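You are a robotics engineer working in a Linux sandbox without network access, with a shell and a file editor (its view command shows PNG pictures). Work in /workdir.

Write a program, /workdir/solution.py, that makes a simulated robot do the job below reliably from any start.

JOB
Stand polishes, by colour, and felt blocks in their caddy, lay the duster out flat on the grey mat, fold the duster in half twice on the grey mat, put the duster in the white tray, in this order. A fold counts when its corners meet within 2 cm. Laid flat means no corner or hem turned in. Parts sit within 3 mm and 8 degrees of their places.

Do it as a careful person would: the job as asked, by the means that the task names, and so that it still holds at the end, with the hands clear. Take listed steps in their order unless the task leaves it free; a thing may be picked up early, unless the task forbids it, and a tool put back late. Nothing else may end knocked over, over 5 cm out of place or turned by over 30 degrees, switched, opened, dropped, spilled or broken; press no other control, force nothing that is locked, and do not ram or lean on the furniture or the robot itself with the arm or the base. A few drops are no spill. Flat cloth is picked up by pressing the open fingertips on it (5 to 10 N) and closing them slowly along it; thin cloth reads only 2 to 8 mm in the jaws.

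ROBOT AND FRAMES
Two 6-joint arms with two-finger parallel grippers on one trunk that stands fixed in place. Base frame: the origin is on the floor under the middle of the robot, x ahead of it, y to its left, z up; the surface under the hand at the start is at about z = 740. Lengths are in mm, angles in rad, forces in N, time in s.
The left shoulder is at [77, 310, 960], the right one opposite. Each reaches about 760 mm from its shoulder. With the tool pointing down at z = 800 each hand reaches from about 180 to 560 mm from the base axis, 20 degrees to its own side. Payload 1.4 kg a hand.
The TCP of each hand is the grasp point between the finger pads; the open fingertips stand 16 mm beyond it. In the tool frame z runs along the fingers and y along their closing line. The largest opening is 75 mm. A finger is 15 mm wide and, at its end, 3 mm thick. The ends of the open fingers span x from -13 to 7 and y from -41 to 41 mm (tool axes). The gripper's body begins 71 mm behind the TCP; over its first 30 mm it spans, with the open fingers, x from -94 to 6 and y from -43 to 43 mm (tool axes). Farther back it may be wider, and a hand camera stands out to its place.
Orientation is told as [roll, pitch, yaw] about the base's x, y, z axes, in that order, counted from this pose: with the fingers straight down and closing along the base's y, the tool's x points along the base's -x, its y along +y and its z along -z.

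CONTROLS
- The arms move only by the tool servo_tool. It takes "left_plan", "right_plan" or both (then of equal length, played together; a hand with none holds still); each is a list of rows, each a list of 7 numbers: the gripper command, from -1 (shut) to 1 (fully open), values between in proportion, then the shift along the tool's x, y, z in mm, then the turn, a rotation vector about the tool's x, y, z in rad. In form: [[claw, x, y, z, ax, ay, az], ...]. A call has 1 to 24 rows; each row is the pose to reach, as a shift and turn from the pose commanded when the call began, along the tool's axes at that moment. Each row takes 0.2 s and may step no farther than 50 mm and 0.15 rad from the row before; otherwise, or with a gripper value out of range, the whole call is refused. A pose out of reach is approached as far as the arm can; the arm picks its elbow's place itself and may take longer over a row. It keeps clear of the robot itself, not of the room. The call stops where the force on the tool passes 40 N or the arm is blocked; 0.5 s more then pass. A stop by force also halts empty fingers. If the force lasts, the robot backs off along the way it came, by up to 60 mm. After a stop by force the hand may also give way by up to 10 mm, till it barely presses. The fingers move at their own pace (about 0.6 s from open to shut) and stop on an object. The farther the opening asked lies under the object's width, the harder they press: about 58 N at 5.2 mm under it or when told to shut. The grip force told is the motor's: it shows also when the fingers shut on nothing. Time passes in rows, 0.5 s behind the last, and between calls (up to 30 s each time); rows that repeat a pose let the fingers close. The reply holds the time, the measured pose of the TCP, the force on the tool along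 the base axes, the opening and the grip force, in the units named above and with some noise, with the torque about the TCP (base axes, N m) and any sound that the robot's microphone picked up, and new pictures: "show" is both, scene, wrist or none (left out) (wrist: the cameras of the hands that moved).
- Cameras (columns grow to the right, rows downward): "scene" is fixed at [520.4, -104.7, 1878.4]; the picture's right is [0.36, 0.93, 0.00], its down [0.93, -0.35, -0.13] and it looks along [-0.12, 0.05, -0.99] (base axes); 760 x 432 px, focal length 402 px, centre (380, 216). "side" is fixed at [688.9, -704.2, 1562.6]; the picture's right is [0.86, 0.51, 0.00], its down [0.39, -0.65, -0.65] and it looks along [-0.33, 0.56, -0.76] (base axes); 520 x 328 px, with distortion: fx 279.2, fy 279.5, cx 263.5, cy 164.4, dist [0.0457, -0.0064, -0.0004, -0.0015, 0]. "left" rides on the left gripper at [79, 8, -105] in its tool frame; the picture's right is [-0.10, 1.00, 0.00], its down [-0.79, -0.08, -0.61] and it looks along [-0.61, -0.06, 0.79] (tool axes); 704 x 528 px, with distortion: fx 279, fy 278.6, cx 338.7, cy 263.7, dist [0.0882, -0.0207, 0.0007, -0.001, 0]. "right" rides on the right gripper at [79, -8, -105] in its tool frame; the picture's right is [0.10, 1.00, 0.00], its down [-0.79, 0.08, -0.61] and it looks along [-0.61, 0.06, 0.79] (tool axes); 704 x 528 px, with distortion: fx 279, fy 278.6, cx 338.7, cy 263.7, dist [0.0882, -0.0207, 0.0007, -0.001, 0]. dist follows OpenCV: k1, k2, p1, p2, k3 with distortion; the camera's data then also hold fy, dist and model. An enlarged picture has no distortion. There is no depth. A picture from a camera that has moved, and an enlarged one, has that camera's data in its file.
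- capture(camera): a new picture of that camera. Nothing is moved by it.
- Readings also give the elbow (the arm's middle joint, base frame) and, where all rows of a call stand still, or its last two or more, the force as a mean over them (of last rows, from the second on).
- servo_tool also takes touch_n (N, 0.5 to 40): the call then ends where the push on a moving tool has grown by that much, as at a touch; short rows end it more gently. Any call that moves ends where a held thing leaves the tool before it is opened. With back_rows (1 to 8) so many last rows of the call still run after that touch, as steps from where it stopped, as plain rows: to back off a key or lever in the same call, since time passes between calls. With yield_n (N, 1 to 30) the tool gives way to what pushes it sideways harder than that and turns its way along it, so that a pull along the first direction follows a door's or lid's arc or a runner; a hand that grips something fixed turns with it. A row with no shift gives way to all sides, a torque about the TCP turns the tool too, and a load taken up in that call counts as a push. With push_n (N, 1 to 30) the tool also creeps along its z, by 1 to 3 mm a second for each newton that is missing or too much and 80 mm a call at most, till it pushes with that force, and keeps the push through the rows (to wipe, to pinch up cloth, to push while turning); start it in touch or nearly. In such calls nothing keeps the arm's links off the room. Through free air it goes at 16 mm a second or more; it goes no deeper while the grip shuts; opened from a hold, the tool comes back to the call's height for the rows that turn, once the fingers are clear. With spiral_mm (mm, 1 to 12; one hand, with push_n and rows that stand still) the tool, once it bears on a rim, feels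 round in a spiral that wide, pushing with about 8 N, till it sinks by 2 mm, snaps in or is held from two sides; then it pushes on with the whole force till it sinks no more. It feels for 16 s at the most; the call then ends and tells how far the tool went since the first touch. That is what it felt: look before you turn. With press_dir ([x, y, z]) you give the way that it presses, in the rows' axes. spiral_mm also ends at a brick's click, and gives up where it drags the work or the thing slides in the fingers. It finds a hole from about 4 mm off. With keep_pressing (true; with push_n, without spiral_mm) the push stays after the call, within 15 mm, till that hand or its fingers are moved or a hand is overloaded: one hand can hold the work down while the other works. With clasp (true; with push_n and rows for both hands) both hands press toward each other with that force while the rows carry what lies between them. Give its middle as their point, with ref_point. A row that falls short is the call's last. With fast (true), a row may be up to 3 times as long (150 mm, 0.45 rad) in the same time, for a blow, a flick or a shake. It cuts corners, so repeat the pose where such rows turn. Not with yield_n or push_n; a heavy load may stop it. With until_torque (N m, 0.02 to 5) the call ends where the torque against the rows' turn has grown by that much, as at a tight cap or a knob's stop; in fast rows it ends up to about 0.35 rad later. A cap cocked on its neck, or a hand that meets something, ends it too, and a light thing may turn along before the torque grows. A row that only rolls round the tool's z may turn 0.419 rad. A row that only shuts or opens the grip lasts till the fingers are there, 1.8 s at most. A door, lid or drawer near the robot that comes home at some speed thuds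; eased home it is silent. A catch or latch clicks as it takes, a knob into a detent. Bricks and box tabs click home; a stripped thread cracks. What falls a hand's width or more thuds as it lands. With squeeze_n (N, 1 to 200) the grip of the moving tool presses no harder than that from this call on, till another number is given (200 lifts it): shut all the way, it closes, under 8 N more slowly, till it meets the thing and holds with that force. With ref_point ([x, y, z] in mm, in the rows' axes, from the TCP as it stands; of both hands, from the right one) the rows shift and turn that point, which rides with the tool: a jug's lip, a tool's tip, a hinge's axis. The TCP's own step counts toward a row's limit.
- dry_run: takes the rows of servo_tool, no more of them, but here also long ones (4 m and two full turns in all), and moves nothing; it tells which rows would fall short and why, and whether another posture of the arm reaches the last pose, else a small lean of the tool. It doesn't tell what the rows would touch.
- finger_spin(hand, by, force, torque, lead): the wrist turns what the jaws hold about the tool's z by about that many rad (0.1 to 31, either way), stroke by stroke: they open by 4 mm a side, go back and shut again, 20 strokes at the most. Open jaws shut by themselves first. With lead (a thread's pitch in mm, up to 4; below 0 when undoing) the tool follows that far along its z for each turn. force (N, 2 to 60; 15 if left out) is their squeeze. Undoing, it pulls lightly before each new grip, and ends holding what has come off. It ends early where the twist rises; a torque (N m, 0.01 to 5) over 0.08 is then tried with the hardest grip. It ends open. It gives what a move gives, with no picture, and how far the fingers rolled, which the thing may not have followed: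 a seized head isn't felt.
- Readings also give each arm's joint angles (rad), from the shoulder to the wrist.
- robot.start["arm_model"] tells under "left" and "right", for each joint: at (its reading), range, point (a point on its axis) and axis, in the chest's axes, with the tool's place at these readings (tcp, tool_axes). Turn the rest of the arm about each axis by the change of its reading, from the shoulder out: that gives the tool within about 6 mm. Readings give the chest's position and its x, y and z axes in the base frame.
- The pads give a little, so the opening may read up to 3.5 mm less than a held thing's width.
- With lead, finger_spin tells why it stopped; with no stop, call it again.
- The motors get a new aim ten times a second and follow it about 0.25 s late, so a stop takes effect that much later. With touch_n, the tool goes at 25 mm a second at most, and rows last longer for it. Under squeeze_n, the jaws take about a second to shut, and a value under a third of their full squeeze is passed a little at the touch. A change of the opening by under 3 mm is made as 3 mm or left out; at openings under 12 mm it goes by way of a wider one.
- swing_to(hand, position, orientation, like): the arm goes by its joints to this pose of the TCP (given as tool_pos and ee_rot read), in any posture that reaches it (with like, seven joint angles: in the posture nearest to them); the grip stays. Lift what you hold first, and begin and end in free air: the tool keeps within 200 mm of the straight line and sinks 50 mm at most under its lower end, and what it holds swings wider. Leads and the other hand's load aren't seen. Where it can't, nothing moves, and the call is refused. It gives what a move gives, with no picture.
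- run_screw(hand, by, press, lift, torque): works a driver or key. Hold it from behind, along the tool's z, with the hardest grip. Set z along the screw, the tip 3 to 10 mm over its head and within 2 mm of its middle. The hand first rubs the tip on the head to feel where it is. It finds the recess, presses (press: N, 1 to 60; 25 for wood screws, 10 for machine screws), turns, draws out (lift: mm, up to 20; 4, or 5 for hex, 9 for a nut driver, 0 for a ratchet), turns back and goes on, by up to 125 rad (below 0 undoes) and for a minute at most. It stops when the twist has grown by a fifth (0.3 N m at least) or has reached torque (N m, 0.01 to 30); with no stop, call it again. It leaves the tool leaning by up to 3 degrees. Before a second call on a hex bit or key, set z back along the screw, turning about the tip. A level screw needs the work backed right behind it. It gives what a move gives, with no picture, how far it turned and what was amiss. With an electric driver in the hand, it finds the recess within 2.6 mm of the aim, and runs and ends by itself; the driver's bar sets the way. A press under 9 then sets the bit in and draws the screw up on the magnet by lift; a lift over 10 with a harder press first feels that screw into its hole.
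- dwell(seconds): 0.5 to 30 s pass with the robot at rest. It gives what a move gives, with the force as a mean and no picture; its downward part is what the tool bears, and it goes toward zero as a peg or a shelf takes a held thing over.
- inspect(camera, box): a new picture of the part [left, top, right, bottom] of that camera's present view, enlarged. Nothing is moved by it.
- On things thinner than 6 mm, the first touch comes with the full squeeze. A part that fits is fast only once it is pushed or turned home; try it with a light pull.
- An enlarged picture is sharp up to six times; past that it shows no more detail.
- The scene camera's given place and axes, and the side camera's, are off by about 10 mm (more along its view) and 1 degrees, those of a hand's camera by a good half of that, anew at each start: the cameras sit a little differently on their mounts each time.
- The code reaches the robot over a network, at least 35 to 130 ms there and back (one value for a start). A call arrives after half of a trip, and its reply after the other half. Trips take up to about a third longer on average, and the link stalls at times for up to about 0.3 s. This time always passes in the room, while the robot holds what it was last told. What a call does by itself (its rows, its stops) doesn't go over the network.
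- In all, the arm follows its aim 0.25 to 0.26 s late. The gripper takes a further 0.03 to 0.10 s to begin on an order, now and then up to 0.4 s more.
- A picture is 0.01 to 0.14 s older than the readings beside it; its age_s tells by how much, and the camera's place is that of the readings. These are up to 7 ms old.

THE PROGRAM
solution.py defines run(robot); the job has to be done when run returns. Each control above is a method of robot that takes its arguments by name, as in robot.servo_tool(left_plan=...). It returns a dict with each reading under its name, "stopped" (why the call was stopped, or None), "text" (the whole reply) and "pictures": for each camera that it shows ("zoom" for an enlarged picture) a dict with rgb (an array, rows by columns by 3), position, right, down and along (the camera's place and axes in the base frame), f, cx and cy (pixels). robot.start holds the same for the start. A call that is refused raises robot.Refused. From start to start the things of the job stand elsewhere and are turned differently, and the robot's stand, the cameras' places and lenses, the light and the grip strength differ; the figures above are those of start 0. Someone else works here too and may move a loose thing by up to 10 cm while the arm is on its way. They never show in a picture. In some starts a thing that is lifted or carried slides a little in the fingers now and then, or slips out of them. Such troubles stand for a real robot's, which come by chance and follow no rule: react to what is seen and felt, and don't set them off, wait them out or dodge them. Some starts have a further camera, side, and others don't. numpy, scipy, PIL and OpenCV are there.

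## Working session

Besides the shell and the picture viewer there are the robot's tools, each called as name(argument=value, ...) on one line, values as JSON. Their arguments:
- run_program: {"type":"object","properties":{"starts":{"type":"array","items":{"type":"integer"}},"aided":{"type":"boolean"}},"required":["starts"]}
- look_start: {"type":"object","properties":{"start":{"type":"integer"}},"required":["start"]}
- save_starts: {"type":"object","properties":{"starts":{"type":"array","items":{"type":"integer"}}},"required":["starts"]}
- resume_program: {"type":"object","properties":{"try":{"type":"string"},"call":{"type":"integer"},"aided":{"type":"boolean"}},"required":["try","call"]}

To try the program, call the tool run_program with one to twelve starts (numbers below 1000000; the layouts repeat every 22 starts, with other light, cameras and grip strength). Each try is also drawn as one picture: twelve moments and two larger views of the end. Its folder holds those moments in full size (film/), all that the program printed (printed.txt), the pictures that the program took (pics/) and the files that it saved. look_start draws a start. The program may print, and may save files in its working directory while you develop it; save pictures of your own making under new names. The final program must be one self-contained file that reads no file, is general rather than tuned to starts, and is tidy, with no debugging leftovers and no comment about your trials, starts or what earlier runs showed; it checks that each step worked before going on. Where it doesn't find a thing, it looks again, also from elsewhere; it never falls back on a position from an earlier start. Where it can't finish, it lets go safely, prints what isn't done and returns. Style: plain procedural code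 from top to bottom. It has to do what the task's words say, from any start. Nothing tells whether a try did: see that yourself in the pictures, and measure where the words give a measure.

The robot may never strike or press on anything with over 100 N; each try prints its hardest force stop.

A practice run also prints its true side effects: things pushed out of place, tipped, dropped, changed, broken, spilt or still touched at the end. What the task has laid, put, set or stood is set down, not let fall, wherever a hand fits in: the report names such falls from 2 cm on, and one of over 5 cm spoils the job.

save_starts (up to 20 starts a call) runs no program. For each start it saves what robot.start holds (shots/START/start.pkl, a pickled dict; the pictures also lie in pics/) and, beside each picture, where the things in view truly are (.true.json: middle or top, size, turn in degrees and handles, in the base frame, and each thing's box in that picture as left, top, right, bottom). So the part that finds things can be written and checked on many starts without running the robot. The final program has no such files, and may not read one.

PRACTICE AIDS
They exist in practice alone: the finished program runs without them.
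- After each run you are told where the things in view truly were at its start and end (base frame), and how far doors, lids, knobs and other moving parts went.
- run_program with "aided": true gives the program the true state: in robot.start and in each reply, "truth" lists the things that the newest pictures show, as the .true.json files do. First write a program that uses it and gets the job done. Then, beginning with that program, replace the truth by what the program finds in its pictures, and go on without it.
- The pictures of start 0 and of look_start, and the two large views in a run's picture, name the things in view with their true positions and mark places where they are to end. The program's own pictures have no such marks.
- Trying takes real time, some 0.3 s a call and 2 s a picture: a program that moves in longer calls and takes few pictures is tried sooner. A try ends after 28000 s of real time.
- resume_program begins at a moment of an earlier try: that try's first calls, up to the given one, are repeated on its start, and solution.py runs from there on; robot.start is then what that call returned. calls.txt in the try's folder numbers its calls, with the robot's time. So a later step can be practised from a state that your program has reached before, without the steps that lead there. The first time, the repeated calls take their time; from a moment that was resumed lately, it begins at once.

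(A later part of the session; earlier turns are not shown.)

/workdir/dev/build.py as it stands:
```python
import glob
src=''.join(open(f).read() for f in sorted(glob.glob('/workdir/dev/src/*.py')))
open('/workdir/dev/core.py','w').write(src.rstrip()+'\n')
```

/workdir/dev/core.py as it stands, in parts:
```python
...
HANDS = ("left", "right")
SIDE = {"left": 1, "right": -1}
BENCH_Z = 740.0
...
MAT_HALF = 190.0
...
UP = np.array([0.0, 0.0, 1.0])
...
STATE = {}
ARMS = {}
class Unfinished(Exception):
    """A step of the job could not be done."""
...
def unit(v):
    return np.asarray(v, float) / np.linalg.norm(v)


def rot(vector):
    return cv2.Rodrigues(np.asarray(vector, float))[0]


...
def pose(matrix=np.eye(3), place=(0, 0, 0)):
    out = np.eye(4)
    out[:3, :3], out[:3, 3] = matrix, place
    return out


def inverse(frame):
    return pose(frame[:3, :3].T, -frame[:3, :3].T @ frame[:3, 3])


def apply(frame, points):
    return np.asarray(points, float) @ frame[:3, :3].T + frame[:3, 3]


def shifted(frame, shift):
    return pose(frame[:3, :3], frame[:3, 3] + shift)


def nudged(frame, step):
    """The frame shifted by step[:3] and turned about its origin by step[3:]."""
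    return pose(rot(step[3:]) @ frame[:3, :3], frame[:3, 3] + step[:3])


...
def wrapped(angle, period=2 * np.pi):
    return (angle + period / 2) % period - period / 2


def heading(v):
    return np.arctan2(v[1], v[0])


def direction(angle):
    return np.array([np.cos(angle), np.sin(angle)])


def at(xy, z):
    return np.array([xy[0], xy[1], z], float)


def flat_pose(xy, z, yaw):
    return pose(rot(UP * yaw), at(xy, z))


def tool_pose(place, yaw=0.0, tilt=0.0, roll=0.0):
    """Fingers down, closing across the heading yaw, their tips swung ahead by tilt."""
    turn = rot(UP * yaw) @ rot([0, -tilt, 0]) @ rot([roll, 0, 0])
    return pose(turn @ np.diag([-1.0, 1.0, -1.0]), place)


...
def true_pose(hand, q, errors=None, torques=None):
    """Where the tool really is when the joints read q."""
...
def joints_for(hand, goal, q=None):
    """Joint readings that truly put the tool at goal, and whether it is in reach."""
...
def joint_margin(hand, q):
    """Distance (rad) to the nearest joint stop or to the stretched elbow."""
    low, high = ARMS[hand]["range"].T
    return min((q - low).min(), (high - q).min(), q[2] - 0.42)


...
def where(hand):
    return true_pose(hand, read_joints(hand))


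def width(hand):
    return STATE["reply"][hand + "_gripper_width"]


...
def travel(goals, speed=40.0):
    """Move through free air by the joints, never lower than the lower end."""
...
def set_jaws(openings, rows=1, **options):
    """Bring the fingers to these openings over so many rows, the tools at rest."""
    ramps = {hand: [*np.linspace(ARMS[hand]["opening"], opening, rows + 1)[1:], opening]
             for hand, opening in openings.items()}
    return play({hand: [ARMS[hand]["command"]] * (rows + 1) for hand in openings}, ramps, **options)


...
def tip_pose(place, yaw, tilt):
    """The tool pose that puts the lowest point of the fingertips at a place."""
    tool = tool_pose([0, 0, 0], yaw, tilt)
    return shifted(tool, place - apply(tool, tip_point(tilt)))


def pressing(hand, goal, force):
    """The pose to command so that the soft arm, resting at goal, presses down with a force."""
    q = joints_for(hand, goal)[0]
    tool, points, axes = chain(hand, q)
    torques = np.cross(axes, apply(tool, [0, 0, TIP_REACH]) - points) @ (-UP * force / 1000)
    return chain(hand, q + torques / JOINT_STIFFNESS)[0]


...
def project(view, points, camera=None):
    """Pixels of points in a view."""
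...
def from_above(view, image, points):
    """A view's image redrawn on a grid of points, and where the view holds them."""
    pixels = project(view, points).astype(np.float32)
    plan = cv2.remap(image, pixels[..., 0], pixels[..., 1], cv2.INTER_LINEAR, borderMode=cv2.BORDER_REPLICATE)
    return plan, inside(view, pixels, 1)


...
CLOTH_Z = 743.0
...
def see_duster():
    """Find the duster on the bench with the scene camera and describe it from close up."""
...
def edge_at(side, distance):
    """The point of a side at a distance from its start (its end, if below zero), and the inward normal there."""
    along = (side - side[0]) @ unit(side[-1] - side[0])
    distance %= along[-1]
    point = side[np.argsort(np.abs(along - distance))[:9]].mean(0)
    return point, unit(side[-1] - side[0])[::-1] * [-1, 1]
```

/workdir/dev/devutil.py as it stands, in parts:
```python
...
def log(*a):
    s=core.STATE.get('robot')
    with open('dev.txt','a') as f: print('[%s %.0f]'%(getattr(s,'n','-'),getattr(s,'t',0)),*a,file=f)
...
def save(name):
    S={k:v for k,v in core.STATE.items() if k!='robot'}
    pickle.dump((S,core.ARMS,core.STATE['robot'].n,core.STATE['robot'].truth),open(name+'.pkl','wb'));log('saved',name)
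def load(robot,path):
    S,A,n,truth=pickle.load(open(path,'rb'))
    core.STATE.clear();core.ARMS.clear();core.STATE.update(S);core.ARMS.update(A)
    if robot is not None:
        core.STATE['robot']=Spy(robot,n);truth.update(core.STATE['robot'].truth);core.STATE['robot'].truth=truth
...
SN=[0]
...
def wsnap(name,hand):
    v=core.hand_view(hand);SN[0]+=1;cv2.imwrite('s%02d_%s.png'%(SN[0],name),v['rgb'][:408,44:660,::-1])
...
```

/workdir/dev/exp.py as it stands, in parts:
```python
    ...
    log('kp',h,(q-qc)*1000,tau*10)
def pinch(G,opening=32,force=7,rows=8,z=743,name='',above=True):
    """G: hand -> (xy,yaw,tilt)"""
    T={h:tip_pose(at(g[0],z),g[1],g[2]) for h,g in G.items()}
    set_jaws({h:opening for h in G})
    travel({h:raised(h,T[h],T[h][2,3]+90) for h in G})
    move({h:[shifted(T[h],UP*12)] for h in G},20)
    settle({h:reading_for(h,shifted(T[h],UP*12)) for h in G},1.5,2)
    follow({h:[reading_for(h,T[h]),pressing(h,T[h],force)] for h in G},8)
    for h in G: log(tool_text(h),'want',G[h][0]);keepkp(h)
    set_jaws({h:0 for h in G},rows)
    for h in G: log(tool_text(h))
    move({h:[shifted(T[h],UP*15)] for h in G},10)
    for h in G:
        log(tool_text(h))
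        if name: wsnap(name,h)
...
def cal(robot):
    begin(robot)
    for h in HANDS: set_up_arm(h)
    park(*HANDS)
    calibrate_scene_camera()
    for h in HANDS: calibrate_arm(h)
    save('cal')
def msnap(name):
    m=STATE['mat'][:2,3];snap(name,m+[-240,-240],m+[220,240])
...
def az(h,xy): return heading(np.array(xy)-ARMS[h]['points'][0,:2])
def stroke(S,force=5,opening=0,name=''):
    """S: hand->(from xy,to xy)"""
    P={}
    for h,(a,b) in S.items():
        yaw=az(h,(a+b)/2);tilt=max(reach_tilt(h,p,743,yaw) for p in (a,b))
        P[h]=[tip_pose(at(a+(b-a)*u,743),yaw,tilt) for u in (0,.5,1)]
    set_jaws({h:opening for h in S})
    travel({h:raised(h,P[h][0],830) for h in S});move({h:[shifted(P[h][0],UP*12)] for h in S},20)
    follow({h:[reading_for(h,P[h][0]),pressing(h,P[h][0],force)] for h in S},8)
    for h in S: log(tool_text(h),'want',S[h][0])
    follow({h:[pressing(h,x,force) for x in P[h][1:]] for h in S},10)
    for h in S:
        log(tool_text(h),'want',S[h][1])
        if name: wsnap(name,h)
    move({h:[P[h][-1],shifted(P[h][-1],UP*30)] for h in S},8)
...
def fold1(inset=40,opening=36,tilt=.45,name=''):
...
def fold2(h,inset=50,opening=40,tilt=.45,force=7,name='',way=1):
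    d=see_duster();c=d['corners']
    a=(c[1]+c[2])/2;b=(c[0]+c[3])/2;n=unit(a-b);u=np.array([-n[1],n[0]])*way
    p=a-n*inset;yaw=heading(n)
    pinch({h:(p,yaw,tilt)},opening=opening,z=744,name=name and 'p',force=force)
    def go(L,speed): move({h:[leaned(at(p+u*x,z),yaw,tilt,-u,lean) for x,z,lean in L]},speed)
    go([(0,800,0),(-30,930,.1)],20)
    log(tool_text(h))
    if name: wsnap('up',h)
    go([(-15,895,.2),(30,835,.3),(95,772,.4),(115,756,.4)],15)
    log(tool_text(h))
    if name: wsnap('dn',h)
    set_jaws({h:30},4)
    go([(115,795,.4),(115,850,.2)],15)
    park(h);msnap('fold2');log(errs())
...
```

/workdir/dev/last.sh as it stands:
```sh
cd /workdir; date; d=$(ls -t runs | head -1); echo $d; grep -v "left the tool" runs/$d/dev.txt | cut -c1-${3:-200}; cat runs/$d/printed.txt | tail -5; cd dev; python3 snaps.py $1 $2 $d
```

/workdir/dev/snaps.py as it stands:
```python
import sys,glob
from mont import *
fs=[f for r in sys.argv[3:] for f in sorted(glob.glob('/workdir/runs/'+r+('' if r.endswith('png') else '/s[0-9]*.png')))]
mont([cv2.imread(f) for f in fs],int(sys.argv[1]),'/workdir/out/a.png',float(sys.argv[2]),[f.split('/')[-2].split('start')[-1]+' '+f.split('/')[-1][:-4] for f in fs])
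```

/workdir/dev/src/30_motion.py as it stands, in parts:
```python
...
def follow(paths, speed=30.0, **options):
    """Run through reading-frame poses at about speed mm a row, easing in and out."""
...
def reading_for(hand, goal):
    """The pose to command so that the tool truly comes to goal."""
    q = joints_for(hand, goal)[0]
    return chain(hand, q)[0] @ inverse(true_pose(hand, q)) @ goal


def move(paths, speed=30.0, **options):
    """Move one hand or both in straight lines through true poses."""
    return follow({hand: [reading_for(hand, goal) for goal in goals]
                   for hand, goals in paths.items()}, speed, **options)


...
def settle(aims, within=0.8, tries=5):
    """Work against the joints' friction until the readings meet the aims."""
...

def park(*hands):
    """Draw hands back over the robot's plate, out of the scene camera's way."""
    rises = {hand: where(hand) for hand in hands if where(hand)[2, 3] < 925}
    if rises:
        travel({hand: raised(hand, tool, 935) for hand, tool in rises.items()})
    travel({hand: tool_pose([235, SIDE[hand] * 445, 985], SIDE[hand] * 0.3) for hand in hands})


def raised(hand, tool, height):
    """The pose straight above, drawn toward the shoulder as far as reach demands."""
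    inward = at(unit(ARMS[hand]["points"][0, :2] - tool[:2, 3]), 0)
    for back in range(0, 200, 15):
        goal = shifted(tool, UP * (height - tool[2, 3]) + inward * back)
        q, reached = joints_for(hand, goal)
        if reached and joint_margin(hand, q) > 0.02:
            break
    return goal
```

```bash
cd /workdir; bash dev/last.sh 4 1.1 | grep -v " kp "
```

```text
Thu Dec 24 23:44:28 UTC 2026
015_start15
[135 214] right tip [341.9  28.1 747.5] w 39.7 F [-0.2  0.9  7.6] lag [17.6 17.9 22.1] want [335.7  29. ]
[136 222] right tip [342.   28.4 747.6] w 3.8 F [-0.4  0.2  7.9] lag [17.7 18.2 22.3]
[137 224] right tip [340.7  26.7 757.1] w 1.9 F [-1.9 -2.5  0.2] lag [-1.3 -2.6 -4.9]
[140 225] w0 [[-28, 162, 1], [-1, -132, 2], [26, -41, 1], [-31, 98, 3]] near-far L 64.1 R 94.9 | left-right near 295.2 far 150.2 | diag 210.1 232.0
[143 228] w1 [[-149, 96, 4], [-125, -16, 1], [-27, 79, 56], [-57, 113, 51]] near-far L 104.7 R 147.2 | left-right near 114.6 far 45.6 | diag 133.7 154.2
[146 230] w2 [[-148, 100, 7], [-128, -24, 2], [-49, 33, 8], [-60, 104, 26]] near-far L 90.1 R 97.6 | left-right near 125.7 far 74.1 | diag 119.5 146.9
[149 232] w3 [[-146, 101, 6], [-129, -25, 2], [-75, 13, 1], [-56, 81, 25]] near-far L 94.1 R 66.0 | left-right near 127.2 far 74.6 | diag 113.2 130.7
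[152 235] w4 [[-144, 117, 1], [-127, -28, 2], [-86, 7, 1], [-32, 35, 19]] near-far L 140.0 R 53.9 | left-right near 146.0 far 63.4 | diag 124.4 115.3
[155 237] w5 [[-150, 85, 1], [-127, -53, 1], [-83, -17, 1], [-39, 5, 20]] near-far L 138.1 R 56.9 | left-right near 139.9 far 52.7 | diag 122.0 107.1
[159 246] end [[-149, 87, 1], [-127, -53, 1], [-83, -17, 1], [-38, 6, 20]] near-far L 138.7 R 56.9 | left-right near 141.7 far 54.0 | diag 123.2 108.5
[162 252] fold2 corners [[-149, 87, 1], [-127, -53, 1], [-83, -17, 1], [-38, 6, 20]] 793.0 0.3
[162 252] near-far L 138.7 R 56.9 | left-right near 141.7 far 54.0 | diag 123.2 108.5
[162 252] saved fold2
```

View /workdir/out/a.png

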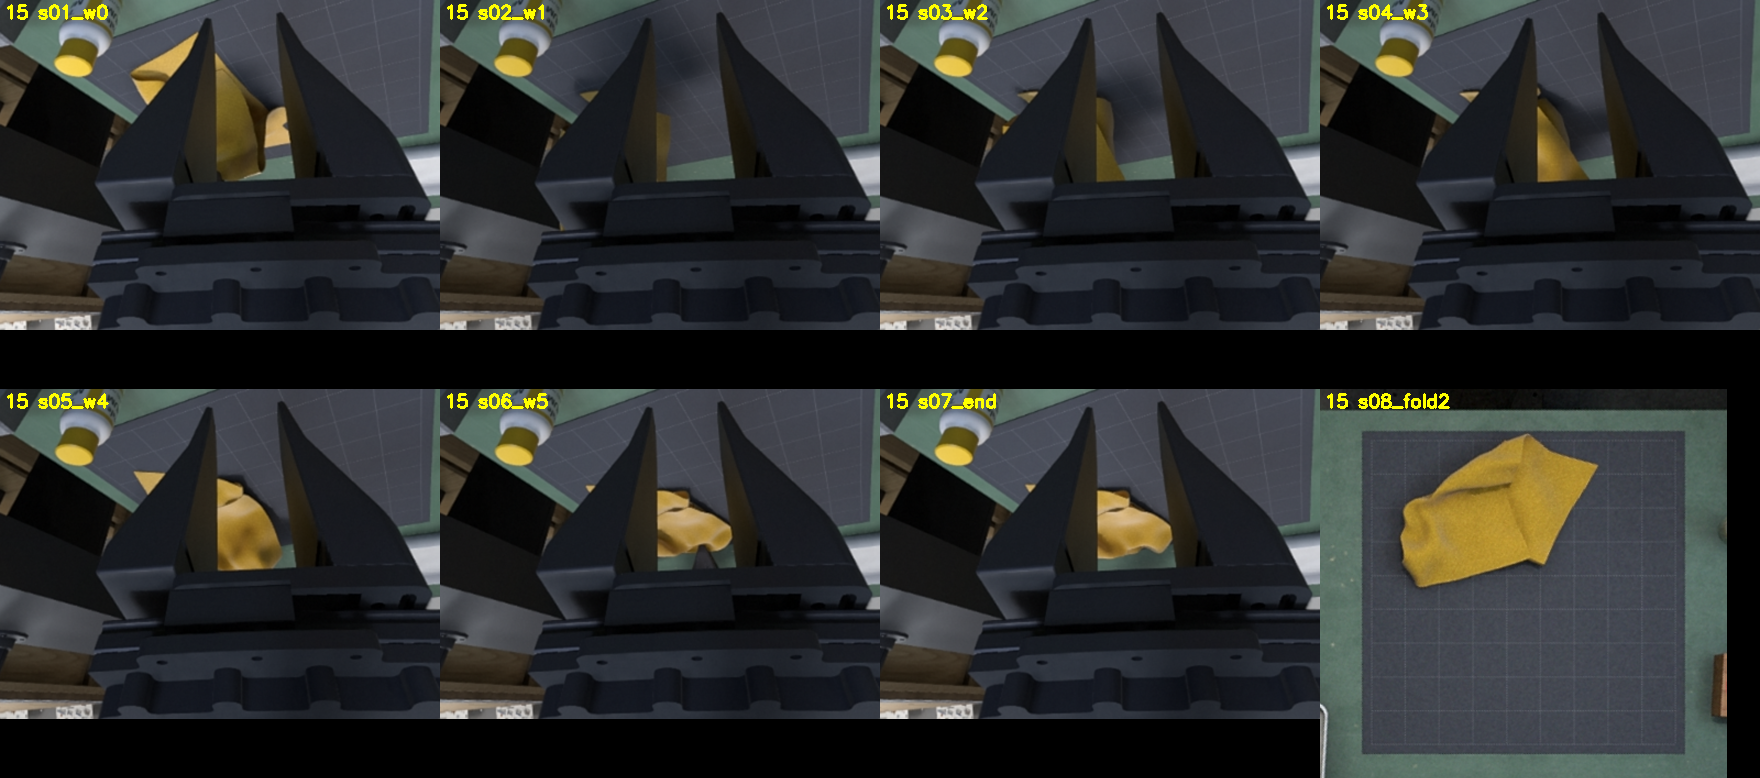

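```bash
cd /workdir; ls runs/014_start15/film runs/014_start15/pics | head -60; cat runs/014_start15/calls.txt | tail -45 | cut -c1-150
```

```text
runs/014_start15/film:
00_128s.png
01_135s.png
02_143s.png
03_153s.png
04_163s.png
05_166s.png
06_185s.png
07_195s.png
08_200s.png
09_213s.png
10_226s.png
11_230s.png

runs/014_start15/pics:
128_zoom.json
128_zoom.png
129_scene.json
129_scene.png
130_zoom.json
130_zoom.png
140_left.json
140_left.png
141_right.json
141_right.png
144_left.json
144_left.png
145_right.json
145_right.png
147_left.json
147_left.png
148_right.json
148_right.png
154_zoom.json
154_zoom.png
155_scene.json
155_scene.png
156_zoom.json
156_zoom.png
165_right.json
165_right.png
167_right.json
167_right.png
169_right.json
169_right.png
175_zoom.json
175_zoom.png
100 162.9 s servo_tool
101 166.4 s servo_tool
102 166.4 s inspect
103 166.5 s capture
104 166.6 s inspect
105 168.0 s servo_tool
106 172.0 s servo_tool
107 173.8 s servo_tool
108 174.6 s servo_tool
109 175.4 s servo_tool
110 177.4 s servo_tool
111 180.6 s servo_tool
112 182.4 s servo_tool
113 182.5 s capture
114 182.5 s capture
115 185.2 s servo_tool
116 185.2 s capture
117 185.3 s capture
118 189.4 s servo_tool
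119 189.5 s capture
120 189.6 s capture
121 191.6 s servo_tool
122 194.0 s servo_tool
123 195.4 s servo_tool
124 199.6 s servo_tool
125 199.7 s inspect
126 199.8 s capture
127 199.9 s inspect
128 201.1 s servo_tool
129 204.9 s servo_tool
130 206.6 s servo_tool
131 207.4 s servo_tool
132 209.4 s servo_tool
133 212.7 s servo_tool
134 214.6 s servo_tool
135 214.7 s capture
136 217.5 s servo_tool
137 217.6 s capture
138 221.6 s servo_tool
139 221.7 s capture
140 223.7 s servo_tool
141 225.8 s servo_tool
142 227.2 s servo_tool
143 230.2 s servo_tool
144 230.3 s inspect
```

View /workdir/runs/014_start15/film.png

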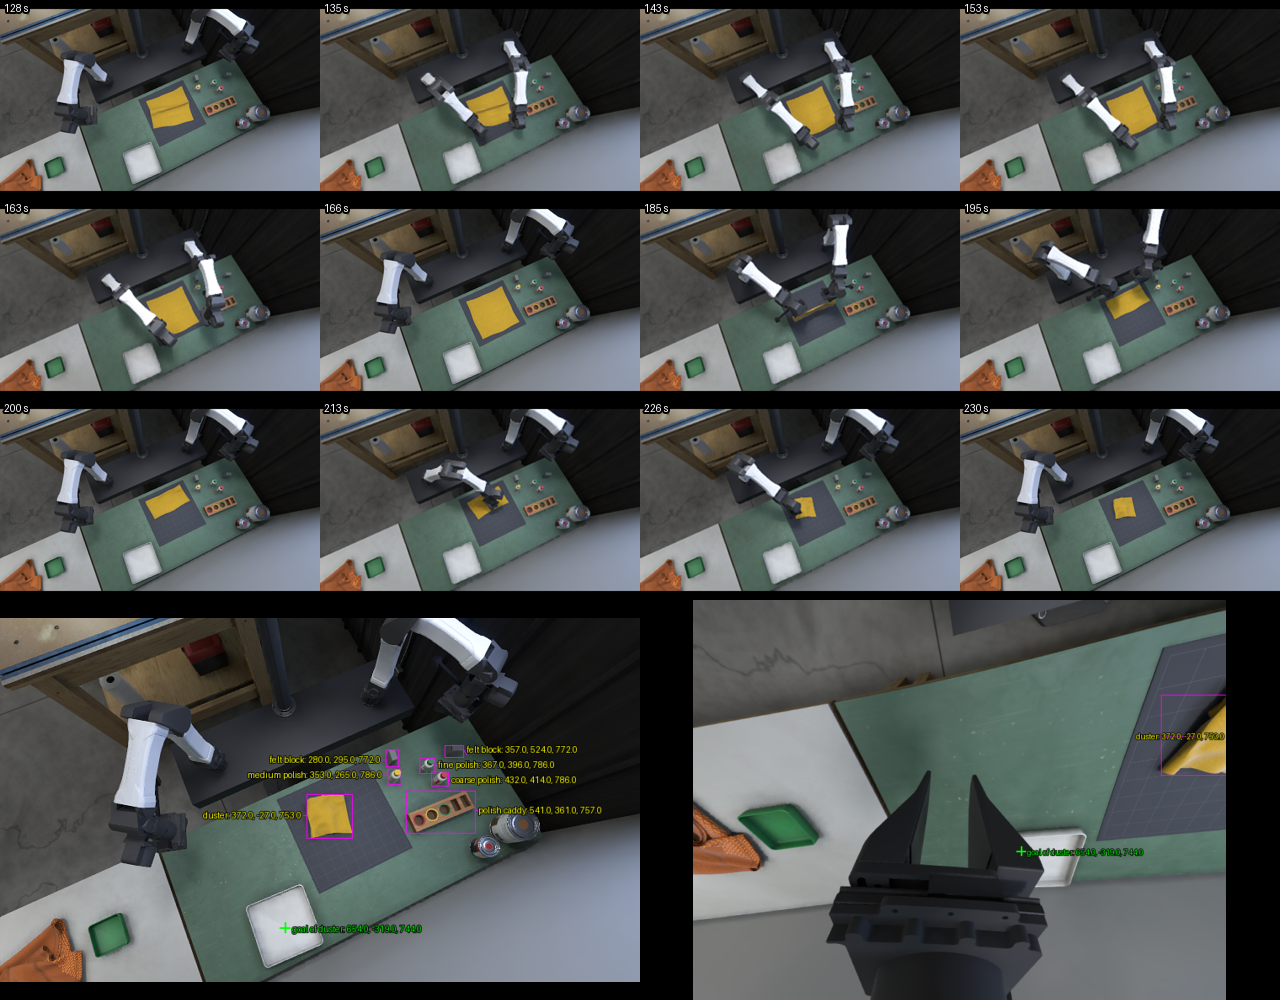

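```bash
cd /workdir; cat > solution.py <<'E'
import sys,os; sys.path.insert(0,'/workdir/dev')
from exp import *
def run(robot):
    load(robot,'/workdir/runs/007_start15/cal.pkl')
    m=STATE['mat'][:2,3];h='right'
    cam=STATE['scene']['pose'][:3,3];log(cam)
    for name,roll,op in (('side',np.pi/2,75),('top',0,75),('top',0,0)):
        T=tool_pose([560,-100,980],.3,np.pi/2-.1)@pose(rot([0,0,roll]))
        set_jaws({h:op});travel({h:T});STATE['reply']=STATE['robot'].dwell(seconds=.5)
        T=where(h)
        u=project(STATE['scene'],apply(T,[0,0,-100]))
        s=STATE['scene']['f']/np.linalg.norm(cam-T[:3,3])*170
        p=STATE['robot'].inspect(camera='scene',box=[int(u[0]-s*1.5),int(u[1]-s),int(u[0]+s*1.5),int(u[1]+s)])['pictures']['zoom']
        v=dict(p,pose=STATE['scene']['pose'])
        a,b=np.meshgrid(np.arange(-150,150,.5),np.arange(-280,40,.5))
        P=np.stack([a,0*a,b],-1) if name=='side' else np.stack([0*a-20,a,b],-1)
        im=from_above(v,v['rgb'],apply(T,P))[0];im=np.clip((im/255.)**.55*255,0,255).astype('uint8')[...,::-1].copy()
        for k in range(-140,150,20): cv2.line(im,(2*k+300,0),(2*k+300,640),(0,255,255) if k==0 else (90,90,255),1) if k%40==0 else None
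        for k in range(-280,40,40): cv2.line(im,(0,2*k+560),(600,2*k+560),(0,255,255) if k==0 else (90,90,255),1)
        SN[0]+=1;cv2.imwrite('s%02d_%s.png'%(SN[0],name),im)
        log(name,apply(inverse(T),cam))
E
```

```text
(no output)
```

resume_program(try="007_start15", call=60, aided=true)

```text
start 15: the program ran to its end; ended at 106 s after 12 calls; force stops 0; side effects: none; picture: runs/016_start15/film.png
truly, at the start (base frame, mm): polish caddy middle [541.0, 361.0, 757.0], turned 87.0 degrees; coarse polish middle [432.0, 414.0, 786.0], turned -63.0 degrees; medium polish middle [353.0, 265.0, 786.0], turned 44.0 degrees; fine polish middle [367.0, 396.0, 786.0], turned 45.0 degrees; felt block middle [357.0, 524.0, 772.0], turned 155.0 degrees; felt block middle [280.0, 295.0, 772.0], turned 79.0 degrees; duster middle [352.0, -344.0, 741.0], its own corners [[195.0, -187.0, 740.0], [196.0, -489.0, 740.0], [500.0, -494.0, 741.0], [499.0, -192.0, 742.0]], 100% lying open; grey mat top [425.0, 20.0, 742.0], turned -90.0 degrees; white tray top [654.0, -319.0, 744.0], turned -93.0 degrees
truly, at the end (base frame, mm): polish caddy middle [541.0, 361.0, 757.0], turned 87.0 degrees; coarse polish middle [432.0, 414.0, 786.0], turned -63.0 degrees; medium polish middle [353.0, 265.0, 786.0], turned 44.0 degrees; fine polish middle [367.0, 396.0, 786.0], turned 45.0 degrees; felt block middle [357.0, 524.0, 772.0], turned 155.0 degrees; felt block middle [280.0, 295.0, 772.0], turned 79.0 degrees; duster middle [352.0, -344.0, 741.0], its own corners [[195.0, -187.0, 740.0], [196.0, -489.0, 740.0], [500.0, -494.0, 741.0], [499.0, -192.0, 742.0]], 100% lying open; grey mat top [425.0, 20.0, 742.0], turned -90.0 degrees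; white tray top [654.0, -319.0, 744.0], turned -93.0 degrees; tray middle [654.0, -319.0, 752.0], turned -93.0 degrees
```

```bash
cd /workdir; bash dev/last.sh 3 1 | grep -v " kp "
```

```text
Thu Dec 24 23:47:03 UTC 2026
016_start15
[60 90] [ 556.4 -141.5 1894.2]
[64 96] side [ -40.7  904.8 -103.7]
[68 102] top [-910.7  -36.2 -115.6]
[72 106] top [-910.   -39.  -110.2]
```

View /workdir/out/a.png

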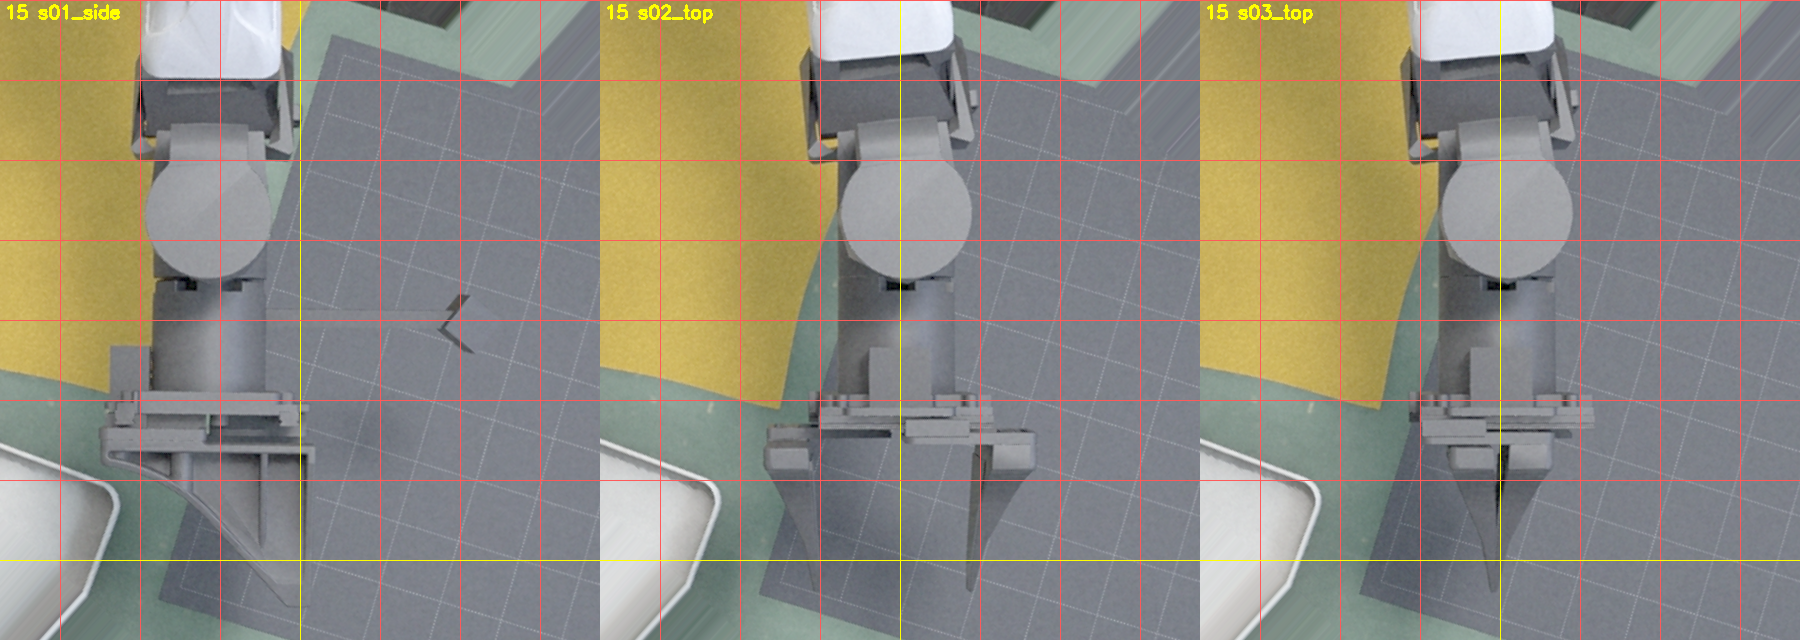

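```bash
cd /workdir; python3 - <<'E'
import pickle,numpy as np
np.set_printoptions(suppress=True,precision=2,linewidth=200)
for s in range(40):
    r=pickle.load(open(f'shots/{s}/start.pkl','rb'));p=r['pictures']['scene']
    print(s,np.round(p['position']),p['rgb'].shape,round(p['f']),np.array(p['along']),p.get('dist') is not None,'side' in r['pictures'],r['left_tool_pos'],r['right_tool_pos'],r['chest position'])
print(r['arm_model']['left'])
E
```

```text
0 [ 520. -105. 1878.] (432, 760, 3) 402 [-0.12  0.05 -0.99] False True [269.4, 451.2, 964.5] [303.9, -138.0, 966.8] [0.0, 0.1, 960.0]
1 [ 466. -262. 1847.] (432, 760, 3) 332 [-0.11  0.2  -0.97] False True [270.6, 451.8, 964.8] [351.7, -186.4, 965.6] [-0.0, -0.0, 960.0]
2 [ 653.  472. 1872.] (432, 760, 3) 365 [-0.25 -0.3  -0.92] False True [204.6, 522.2, 995.1] [272.3, -32.2, 965.3] [-0.0, -0.2, 960.0]
3 [ 486.  157. 1883.] (432, 760, 3) 339 [-0.09 -0.09 -0.99] False True [238.8, 488.8, 1023.7] [268.5, -52.9, 966.8] [0.0, -0.0, 960.1]
4 [ 664.  273. 1806.] (432, 760, 3) 374 [-0.3  -0.22 -0.93] False True [250.9, 480.1, 1002.1] [265.8, -68.4, 965.5] [0.1, -0.1, 960.0]
5 [ 529.  -16. 1868.] (432, 760, 3) 407 [-0.21  0.11 -0.97] False True [179.3, 519.3, 996.2] [274.0, -3.6, 965.2] [-0.0, -0.0, 959.9]
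6 [ 541.  319. 1854.] (432, 760, 3) 347 [-0.13 -0.21 -0.97] False True [254.8, 473.2, 964.9] [304.5, -135.6, 965.6] [0.1, 0.1, 959.8]
7 [ 286. -117. 1850.] (432, 760, 3) 337 [ 0.17  0.14 -0.98] False True [215.8, 512.7, 1019.9] [273.6, -18.9, 965.2] [-0.2, -0.0, 960.1]
8 [ 568.   47. 1866.] (432, 760, 3) 505 [-0.2  -0.02 -0.98] False True [258.4, 471.3, 966.0] [300.2, -145.8, 966.9] [-0.2, -0.1, 960.0]
9 [ 324.  -77. 1894.] (432, 760, 3) 328 [ 0.04  0.09 -0.99] False True [233.6, 500.8, 968.3] [266.2, -64.7, 966.7] [-0.1, 0.1, 959.9]
10 [ 626. -221. 2195.] (432, 760, 3) 553 [-0.21  0.24 -0.95] False True [187.9, 527.9, 966.8] [271.8, 17.4, 967.2] [-0.1, 0.0, 960.1]
11 [ 122. -256. 1850.] (432, 760, 3) 409 [ 0.27  0.19 -0.94] False True [263.5, 455.6, 965.5] [310.0, -127.2, 966.8] [0.0, -0.2, 960.2]
12 [ 402.   -9. 1867.] (432, 760, 3) 346 [ 0.01  0.05 -1.  ] False True [235.8, 490.5, 965.6] [266.1, -63.3, 1010.8] [0.2, 0.1, 960.0]
13 [ 542.  225. 1897.] (432, 760, 3) 411 [-0.15 -0.07 -0.99] False True [210.9, 516.7, 966.0] [270.6, -33.5, 966.7] [-0.1, 0.1, 960.0]
14 [ 309.  -68. 1894.] (432, 760, 3) 301 [ 0.1   0.09 -0.99] False True [249.8, 480.0, 965.0] [265.3, -65.8, 966.5] [-0.0, 0.0, 960.0]
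15 [ 554. -139. 1879.] (432, 760, 3) 369 [-0.22  0.11 -0.97] False True [250.5, 473.9, 965.4] [319.6, -94.0, 967.2] [0.1, -0.0, 960.1]
16 [ 587.  346. 1849.] (432, 760, 3) 392 [-0.18 -0.23 -0.96] False True [254.2, 474.6, 965.1] [257.9, -87.6, 1003.0] [0.1, -0.2, 960.1]
17 [ 619.  269. 1857.] (432, 760, 3) 380 [-0.21 -0.14 -0.97] False True [195.8, 516.3, 1032.9] [270.9, -43.8, 965.4] [-0.1, -0.0, 959.9]
18 [ 682.   72. 1860.] (432, 760, 3) 500 [-0.28 -0.06 -0.96] False True [256.2, 473.5, 965.7] [262.1, -77.3, 1021.6] [-0.0, -0.0, 960.1]
19 [ 716.  188. 1828.] (432, 760, 3) 421 [-0.3  -0.15 -0.94] False True [238.4, 487.5, 1008.0] [319.1, -102.8, 966.9] [-0.0, 0.1, 959.9]
20 [ 548.   26. 1866.] (432, 760, 3) 413 [-0.18  0.02 -0.98] False True [234.3, 495.8, 966.5] [262.2, -74.3, 998.3] [-0.1, -0.2, 960.2]
21 [ 644.  283. 1845.] (432, 760, 3) 382 [-0.13 -0.18 -0.97] False True [342.4, 197.2, 966.1] [315.4, -108.3, 965.9] [-0.0, 0.1, 960.0]
22 [ 669. -153. 1852.] (432, 760, 3) 398 [-0.25  0.11 -0.96] False True [271.5, 453.2, 1003.3] [302.8, -140.6, 1004.0] [-0.0, 0.0, 959.9]
23 [ 572.   -2. 1870.] (432, 760, 3) 539 [-0.14  0.   -0.99] False True [271.4, 452.8, 996.8] [310.3, -126.0, 966.0] [-0.1, 0.1, 960.1]
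24 [ 597.   -3. 1923.] (432, 760, 3) 409 [-0.25  0.06 -0.97] False True [203.5, 520.8, 965.5] [271.8, -18.6, 988.0] [-0.0, -0.0, 960.0]
25 [ 559.   46. 1878.] (432, 760, 3) 442 [-0.17  0.   -0.99] False True [238.0, 487.1, 1016.7] [312.6, -120.3, 966.8] [-0.1, 0.1, 959.9]
26 [ 420.  132. 2226.] (432, 760, 3) 540 [-0.05 -0.05 -1.  ] False True [302.0, 141.8, 966.2] [314.1, -113.6, 965.9] [0.1, -0.1, 960.2]
27 [ 635.   35. 1855.] (432, 760, 3) 432 [-0.28  0.06 -0.96] False True [181.4, 524.4, 988.4] [273.9, 3.1, 964.9] [-0.1, -0.2, 960.1]
28 [ 718.  296. 1828.] (432, 760, 3) 351 [-0.27 -0.23 -0.94] False True [252.6, 471.1, 964.8] [318.5, -97.5, 965.3] [0.1, -0.1, 960.0]
29 [ 583.  164. 1884.] (432, 760, 3) 494 [-0.17 -0.02 -0.98] False True [215.0, 515.7, 964.6] [271.1, -31.0, 966.0] [0.1, 0.1, 959.9]
30 [ 522. -104. 1863.] (432, 760, 3) 390 [-0.2   0.05 -0.98] False True [256.1, 95.7, 1026.4] [320.8, -96.4, 966.7] [0.1, -0.1, 959.9]
31 [ 579.  -67. 1890.] (432, 760, 3) 416 [-0.2   0.09 -0.97] False True [233.3, 498.4, 1000.7] [266.2, -65.0, 966.8] [-0.1, 0.1, 959.8]
32 [ 653.  235. 1892.] (432, 760, 3) 548 [-0.29 -0.05 -0.96] False True [188.4, 528.7, 1018.9] [271.8, -18.5, 967.3] [0.0, -0.1, 960.1]
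33 [ 394. -101. 1925.] (432, 760, 3) 343 [-0.04  0.11 -0.99] False True [266.8, 456.8, 1022.8] [302.9, -143.4, 966.8] [-0.1, -0.0, 960.0]
34 [ 560.   22. 1864.] (432, 760, 3) 431 [-0.17  0.01 -0.99] False True [238.2, 491.0, 1008.9] [324.6, -84.7, 965.9] [0.1, -0.1, 959.8]
35 [ 343. -130. 1862.] (432, 760, 3) 301 [ 0.16  0.16 -0.97] False True [208.7, 513.4, 967.5] [273.2, -20.7, 966.3] [-0.0, 0.3, 959.9]
36 [ 321.  102. 1899.] (432, 760, 3) 449 [ 0.12 -0.08 -0.99] False True [249.4, 479.0, 964.9] [252.3, -108.0, 1023.0] [0.0, 0.0, 959.9]
37 [ 480.  -53. 1898.] (432, 760, 3) 397 [-0.15  0.03 -0.99] False True [252.2, 474.9, 965.2] [307.8, -129.5, 966.8] [0.1, 0.1, 960.2]
38 [ 618. -129. 1867.] (432, 760, 3) 422 [-0.26  0.12 -0.96] False True [254.5, 477.6, 966.2] [301.9, -142.5, 1022.9] [-0.2, -0.1, 959.9]
39 [ 478.  254. 1876.] (432, 760, 3) 336 [-0.08 -0.12 -0.99] False True [200.7, 521.1, 1025.9] [272.7, -29.9, 965.8] [0.0, 0.1, 960.2]
{'at': [-0.86656, 0.06301, 0.0, 1.57848, 1.48754, 1.58738, -0.8594], 'range': [[-2.58309, 3.01942], [-1.53589, 2.05949], [0.0, 0.0], [0.03491, 3.05433], [-1.53589, 1.53589], [0.03491, 3.10669], [-2.05949, 2.05949]], 'point': [[60.0, 300.0, -40.9], [73.0, 315.2, 0.0], [73.0, 315.2, 0.0], [83.7, 327.9, 263.5], [244.7, 517.4, 306.0], [270.9, 548.2, 232.5], [245.2, 518.8, 196.7]], 'axis': [[0.0, 0.0, -1.0], [-0.7621, 0.6475, 0.0], [0.0, 0.0, 0.0], [-0.7621, 0.6475, 0.0], [-0.7621, 0.6475, 0.0], [0.6475, 0.762, 0.0127], [0.0045, -0.0204, 0.9998]], 'slides': [False, False, False, False, False, False, False], 'tcp': [200.6, 521.2, 66.0], 'tool_axes': [[-1.0, -0.0073, 0.0043], [-0.0072, 0.9998, 0.0204], [-0.0045, 0.0204, -0.9998]]}
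```

```bash
cd /workdir/dev; python3 - <<'E'
import re
p='src/30_motion.py';s=open(p).read()
old=s[s.index('def park('):s.index('def raised(')]
new='''def park(*hands):
    """Fold arms back beside the robot's plate, out of the scene camera's way."""
    rises = {hand: where(hand) for hand in hands if where(hand)[2, 3] < 925}
    if rises:
        travel({hand: raised(hand, tool, 935) for hand, tool in rises.items()})
    travel({hand: true_pose(hand, np.array([-SIDE[hand] * 1.2, -0.3, 2.0, 1.3, np.pi / 2, 0])) for hand in hands})


'''
open(p,'w').write(s.replace(old,new))
E
cat > src/33_clearance.py <<'E'
# ---------------------------------------------------------------- clearance

def block(place, yaw, half, top, radius=0.0, bottom=BENCH_Z):
    """An upright obstacle: a rectangle, grown by a radius."""
    return {"frame": flat_pose(place, 0, yaw), "half": np.array(half), "radius": radius, "bottom": bottom, "top": top}


def hand_spheres(hand, opening):
    """The hand as balls (x, y, z, radius) in its tool frame."""
    finger = [(0, 2, 10, 7), (-6, 4, -4, 8), (-20, 5, -8, 7), (-4, 8, -22, 11), (-34, 8, -22, 9), (-5, 12, -42, 13),
              (-32, 12, -42, 13), (-58, 12, -42, 13), (-6, 13, -58, 15), (-45, 13, -58, 15), (-83, 13, -58, 15)]
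    balls = [(x, side * (opening / 2 + y), z, r) for x, y, z, r in finger for side in (1, -1)]
    balls += [(x, y, -80, 17) for x in (-80, -45, -10) for y in (-30, 0, 30)]
    balls += [(-45, 0, -115, 34), (-45, 0, -175, 42), (5, 0, -122, 14), (40, 0, -122, 14),
              (86, 8 * SIDE[hand], -118, 24)]
    return np.array(balls, float)


def room(balls, tool, obstacles):
    """The least gap between balls that ride on a tool and some obstacles."""
    centres, least = apply(tool, balls[:, :3]), np.inf
    for thing in obstacles:
        local = np.abs(apply(inverse(thing["frame"]), centres)[:, :2]) - thing["half"]
        aside = np.linalg.norm(np.maximum(local, 0), axis=1) + np.minimum(local.max(1), 0) - thing["radius"]
        above = np.maximum(thing["bottom"] - centres[:, 2], centres[:, 2] - thing["top"])
        gaps = np.hypot(np.maximum(aside, 0), np.maximum(above, 0)) + np.minimum(np.maximum(aside, above), 0)
        least = min(least, (gaps - balls[:, 3]).min())
    return least


def fixtures():
    """The robot's own plate, and the walls beyond the bench's left and far edges."""
    middle = STATE["mat"][:2, 3]
    return [block((0, 0), 0, (175, 420), 895, bottom=845), block(middle + [0, 750], 0, (900, 100), 2000),
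            block(middle + [460, 0], 0, (100, 900), 2000)]


def in_reach(hand, tool, margin=0.04):
    q, reached = joints_for(hand, tool)
    return reached and joint_margin(hand, q) > margin


def workable(hand, tools, opening):
    """Whether a hand reaches all these poses and stays clear of what stands about."""
    obstacles = fixtures() + STATE.get("standing", [])
    return all(room(hand_spheres(hand, opening), tool, obstacles) > 10 and in_reach(hand, tool) for tool in tools)


def bearing_to(hand, place):
    return heading(np.asarray(place)[:2] - ARMS[hand]["points"][0, :2])


E
cat > src/75_duster_handling.py <<'E'
# ---------------------------------------------------------------- handling cloth

TILTS = np.arange(0.4, 0.73, 0.04)
PINCH_FORCE = 7.0
STROKE_FORCE = 5.0


def leaned(tool, about, toward, angle):
    """The tool swung about a place, so that its fingers point more toward a level direction."""
    pivot = pose(place=about)
    return nudged(pivot, np.r_[0, 0, 0, np.cross(-UP, at(toward, 0)) * angle]) @ inverse(pivot) @ tool


def press_down(tools, force):
    """Set fingertips down on cloth from just above, and press."""
    move({hand: [shifted(tool, UP * 12)] for hand, tool in tools.items()}, 20)
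    settle({hand: reading_for(hand, shifted(tool, UP * 12)) for hand, tool in tools.items()}, 1.5, 2)
    follow({hand: [reading_for(hand, tool), pressing(hand, tool, force)] for hand, tool in tools.items()}, 8)


def hover(tools, opening):
    """Bring hands over their places, the fingers set."""
    set_jaws({hand: opening for hand in tools})
    travel({hand: raised(hand, tool, 900) for hand, tool in tools.items()})
    travel({hand: raised(hand, tool, 830) for hand, tool in tools.items()})


def pinch(tools, opening, force=PINCH_FORCE, lift=15):
    """Pinch a ridge up between the fingers and lift it a little."""
    hover(tools, opening)
    press_down(tools, force)
    set_jaws({hand: 0 for hand in tools}, int(opening / 4.5))
    move({hand: [shifted(tool, UP * lift)] for hand, tool in tools.items()}, 10)


def let_go(*hands):
    """Open the fingers where they are and draw them up out of the cloth."""
    tools = {hand: where(hand) for hand in hands}
    set_jaws({hand: 30 for hand in hands}, 4)
    move({hand: [shifted(tool, UP * 35), raised(hand, tool, tool[2, 3] + 90)] for hand, tool in tools.items()}, 15)


def stroke_path(hand, start, end):
    """Tool poses that draw the shut fingertips from one place to another."""
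    ahead = bearing_to(hand, (start + end) / 2)
    for swing in (0, 0.3, -0.3, 0.6, -0.6, 0.9, 1.2):
        for tilt in TILTS:
            path = [tip_pose(at(start + (end - start) * share, CLOTH_Z), ahead - SIDE[hand] * swing, tilt)
                    for share in (0, 0.5, 1)]
            if workable(hand, path, 0):
                return path
    return None


def stroke(paths):
    """Slide cloth along under the pressed fingertips."""
    hover({hand: path[0] for hand, path in paths.items()}, 0)
    press_down({hand: path[0] for hand, path in paths.items()}, STROKE_FORCE)
    follow({hand: [pressing(hand, tool, STROKE_FORCE) for tool in path[1:]] for hand, path in paths.items()}, 10)
    move({hand: [path[-1], shifted(path[-1], UP * 30)] for hand, path in paths.items()}, 8)


# ---------------------------------------------------------------- laying the duster out

DUSTER_SIZE = 300.0
SQUARE = np.array([[-1, -1], [1, -1], [1, 1], [-1, 1]]) * DUSTER_SIZE / 2


def on_mat(points, margin):
    return np.abs(apply(inverse(STATE["mat"]), np.c_[points, np.zeros(len(points))])[:, :2]).max() < MAT_HALF - margin


def side_dent(side):
    """How far a side of the outline strays from the straight line between its corners."""
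    along = unit(side[-1] - side[0])
    return np.abs((side - side[0]) @ [-along[1], along[0]]).max()


def lies_flat(cloth):
    corners = cloth["corners"]
    lengths = np.linalg.norm(corners - np.roll(corners, 1, axis=0), axis=1)
    diagonals = np.linalg.norm(corners[:2] - corners[2:], axis=1)
    return (lengths.min() > DUSTER_SIZE - 9 and diagonals.min() > DUSTER_SIZE * 2 ** 0.5 - 13
            and cloth["area"] > 0.97 * DUSTER_SIZE ** 2 and max(map(side_dent, cloth["sides"])) < 14)


def turn_of(corners):
    """The turn of the square that best fits four corners."""
    offsets = (corners - corners.mean(0)) @ [1, 1j]
    return np.angle(offsets @ (SQUARE @ [1, -1j]))


def drag_onto_mat(cloth):
    """Pinch the middle of the edge that faces the mat and draw the duster across."""
    middle = STATE["mat"][:2, 3]
    way = 1 if middle[1] > cloth["middle"][1] else -1
    side = cloth["sides"][1 + way]
    edge, inward = edge_at(side, np.linalg.norm(side[-1] - side[0]) / 2)
    start = edge + 22 * inward
    end = np.array([np.clip(start[0], middle[0] - 60, middle[0]), middle[1] + way * (DUSTER_SIZE / 2 - 22)])
    for share, swing, hand, tilt in itertools.product((1, 0.75, 0.5, 0.3), (0, 0.25, 0.5), HANDS, TILTS):
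        yaws = [-SIDE[hand] * (np.pi / 2 - swing) + wrapped(turn, np.pi) for turn in (heading(inward) + np.pi / 2, 0)]
        path = [tip_pose(at(start + (end - start) * share * part, CLOTH_Z), yaws[0] + (yaws[1] - yaws[0]) * part, tilt)
                for part in np.linspace(0, 1, 5)]
        if workable(hand, path, 30):
            break
    else:
        raise Unfinished("the duster lies out of reach")
    pinch({hand: path[0]}, 32)
    if width(hand) > 1.2:
        move({hand: [shifted(tool, UP * rise) for tool, rise in zip(path, (17, 17, 17, 15, 6))]}, 20)
    let_go(hand)
    park(hand)


def pull_corners(cloth):
    """Stroke a left and a right corner out to where they belong when the duster lies flat on the mat."""
    corners, middle = cloth["corners"], STATE["mat"][:2, 3] - [10, 0]
    turn = np.clip(turn_of(corners), -0.05, 0.05)
    goals = middle + np.clip(corners.mean(0) - middle, -8, 8) + 1.01 * SQUARE @ rot(UP * turn)[:2, :2].T
    outward = ((goals - corners) * SQUARE).sum(1)
    paths = {}
    for hand, choices in (("right", (0, 1)), ("left", (3, 2))):
        for k in sorted(choices, key=lambda k: -outward[k]):
            inset = 24 * unit(unit(corners[k - 1] - corners[k]) + unit(corners[k - 3] - corners[k]))
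            path = stroke_path(hand, corners[k] + inset, goals[k] - 24 * unit(SQUARE[k]))
            if path and hand not in paths:
                paths[hand] = path
    if paths:
        stroke(paths)
        park(*paths)


E
python3 build.py; cd ..; cat >> dev/exp.py <<'E'
def cloth_text(d):
    c=d['corners'];m=STATE['mat'][:2,3]
    return 'c %s L %s D %s A %.3f dent %s'%((c-m).round().astype(int).tolist(),np.linalg.norm(c-np.roll(c,1,0),axis=1).round(),np.linalg.norm(c[:2]-c[2:],axis=1).round(),d['area']/9e4,np.round([side_dent(s) for s in d['sides']]))
def lay_out():
    m=STATE['mat'][:2,3]
    for it in range(9):
        d=see_duster();log(cloth_text(d))
        if it: msnap('lay')
        if lies_flat(d) and on_mat(d['outline'],8) and abs(turn_of(d['corners']))<.1: return True
        if abs(d['middle'][1]-m[1])>75: drag_onto_mat(d)
        else: pull_corners(d)
def dpinch(h,p,yaw,tilt,opening,force,name='d'):
    T=tip_pose(at(p,744),yaw,tilt)
    hover({h:T},opening);press_down({h:T},force)
    set_jaws({h:0},int(opening/4.5));w=[width(h)]
    move({h:[shifted(T,UP*12)]},8);w.append(width(h))
    move({h:[shifted(T,UP*30)]},8);w.append(width(h));wsnap(name,h)
    log('dpinch',h,opening,force,tilt,w)
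    return T
E
sed -i 's/^def pinch(G/def pinch0(G/; s/    pinch(G,opening/    pinch0(G,opening/; s/    pinch({h:(p,yaw/    pinch0({h:(p,yaw/; s/^def stroke(S/def stroke0(S/' dev/exp.py
cat > solution.py <<'E'
import sys,os; sys.path.insert(0,'/workdir/dev')
from exp import *
def run(robot):
    s=int(os.getcwd().split('start')[-1])
    cal(robot);log('mat',STATE['mat'][:2,3])
    if not lay_out(): return
    save('laid')
    fold1();save('fold1')
    opening,force={0:(40,7),1:(60,7),2:(60,10),4:(50,5),5:(75,7),7:(50,10),9:(40,10),10:(50,7),11:(60,5),16:(30,7),20:(50,7),21:(75,10)}[s]
    d=see_duster();c=d['corners']
    for h,a,b in (('left',c[2],c[3]),('right',c[0],c[1])):
        u=unit(b-a);n=np.array([-u[1],u[0]]);p=(c[2]*.6+c[3]*.4 if h=='left' else c[1]*.6+c[0]*.4)+n*25
        T=dpinch(h,p,heading(n),.45 if h=='left' else .65,opening,force)
        move({h:[shifted(T,UP*8)]},8);let_go(h);park(h)
E
```

```text
(no output)
```

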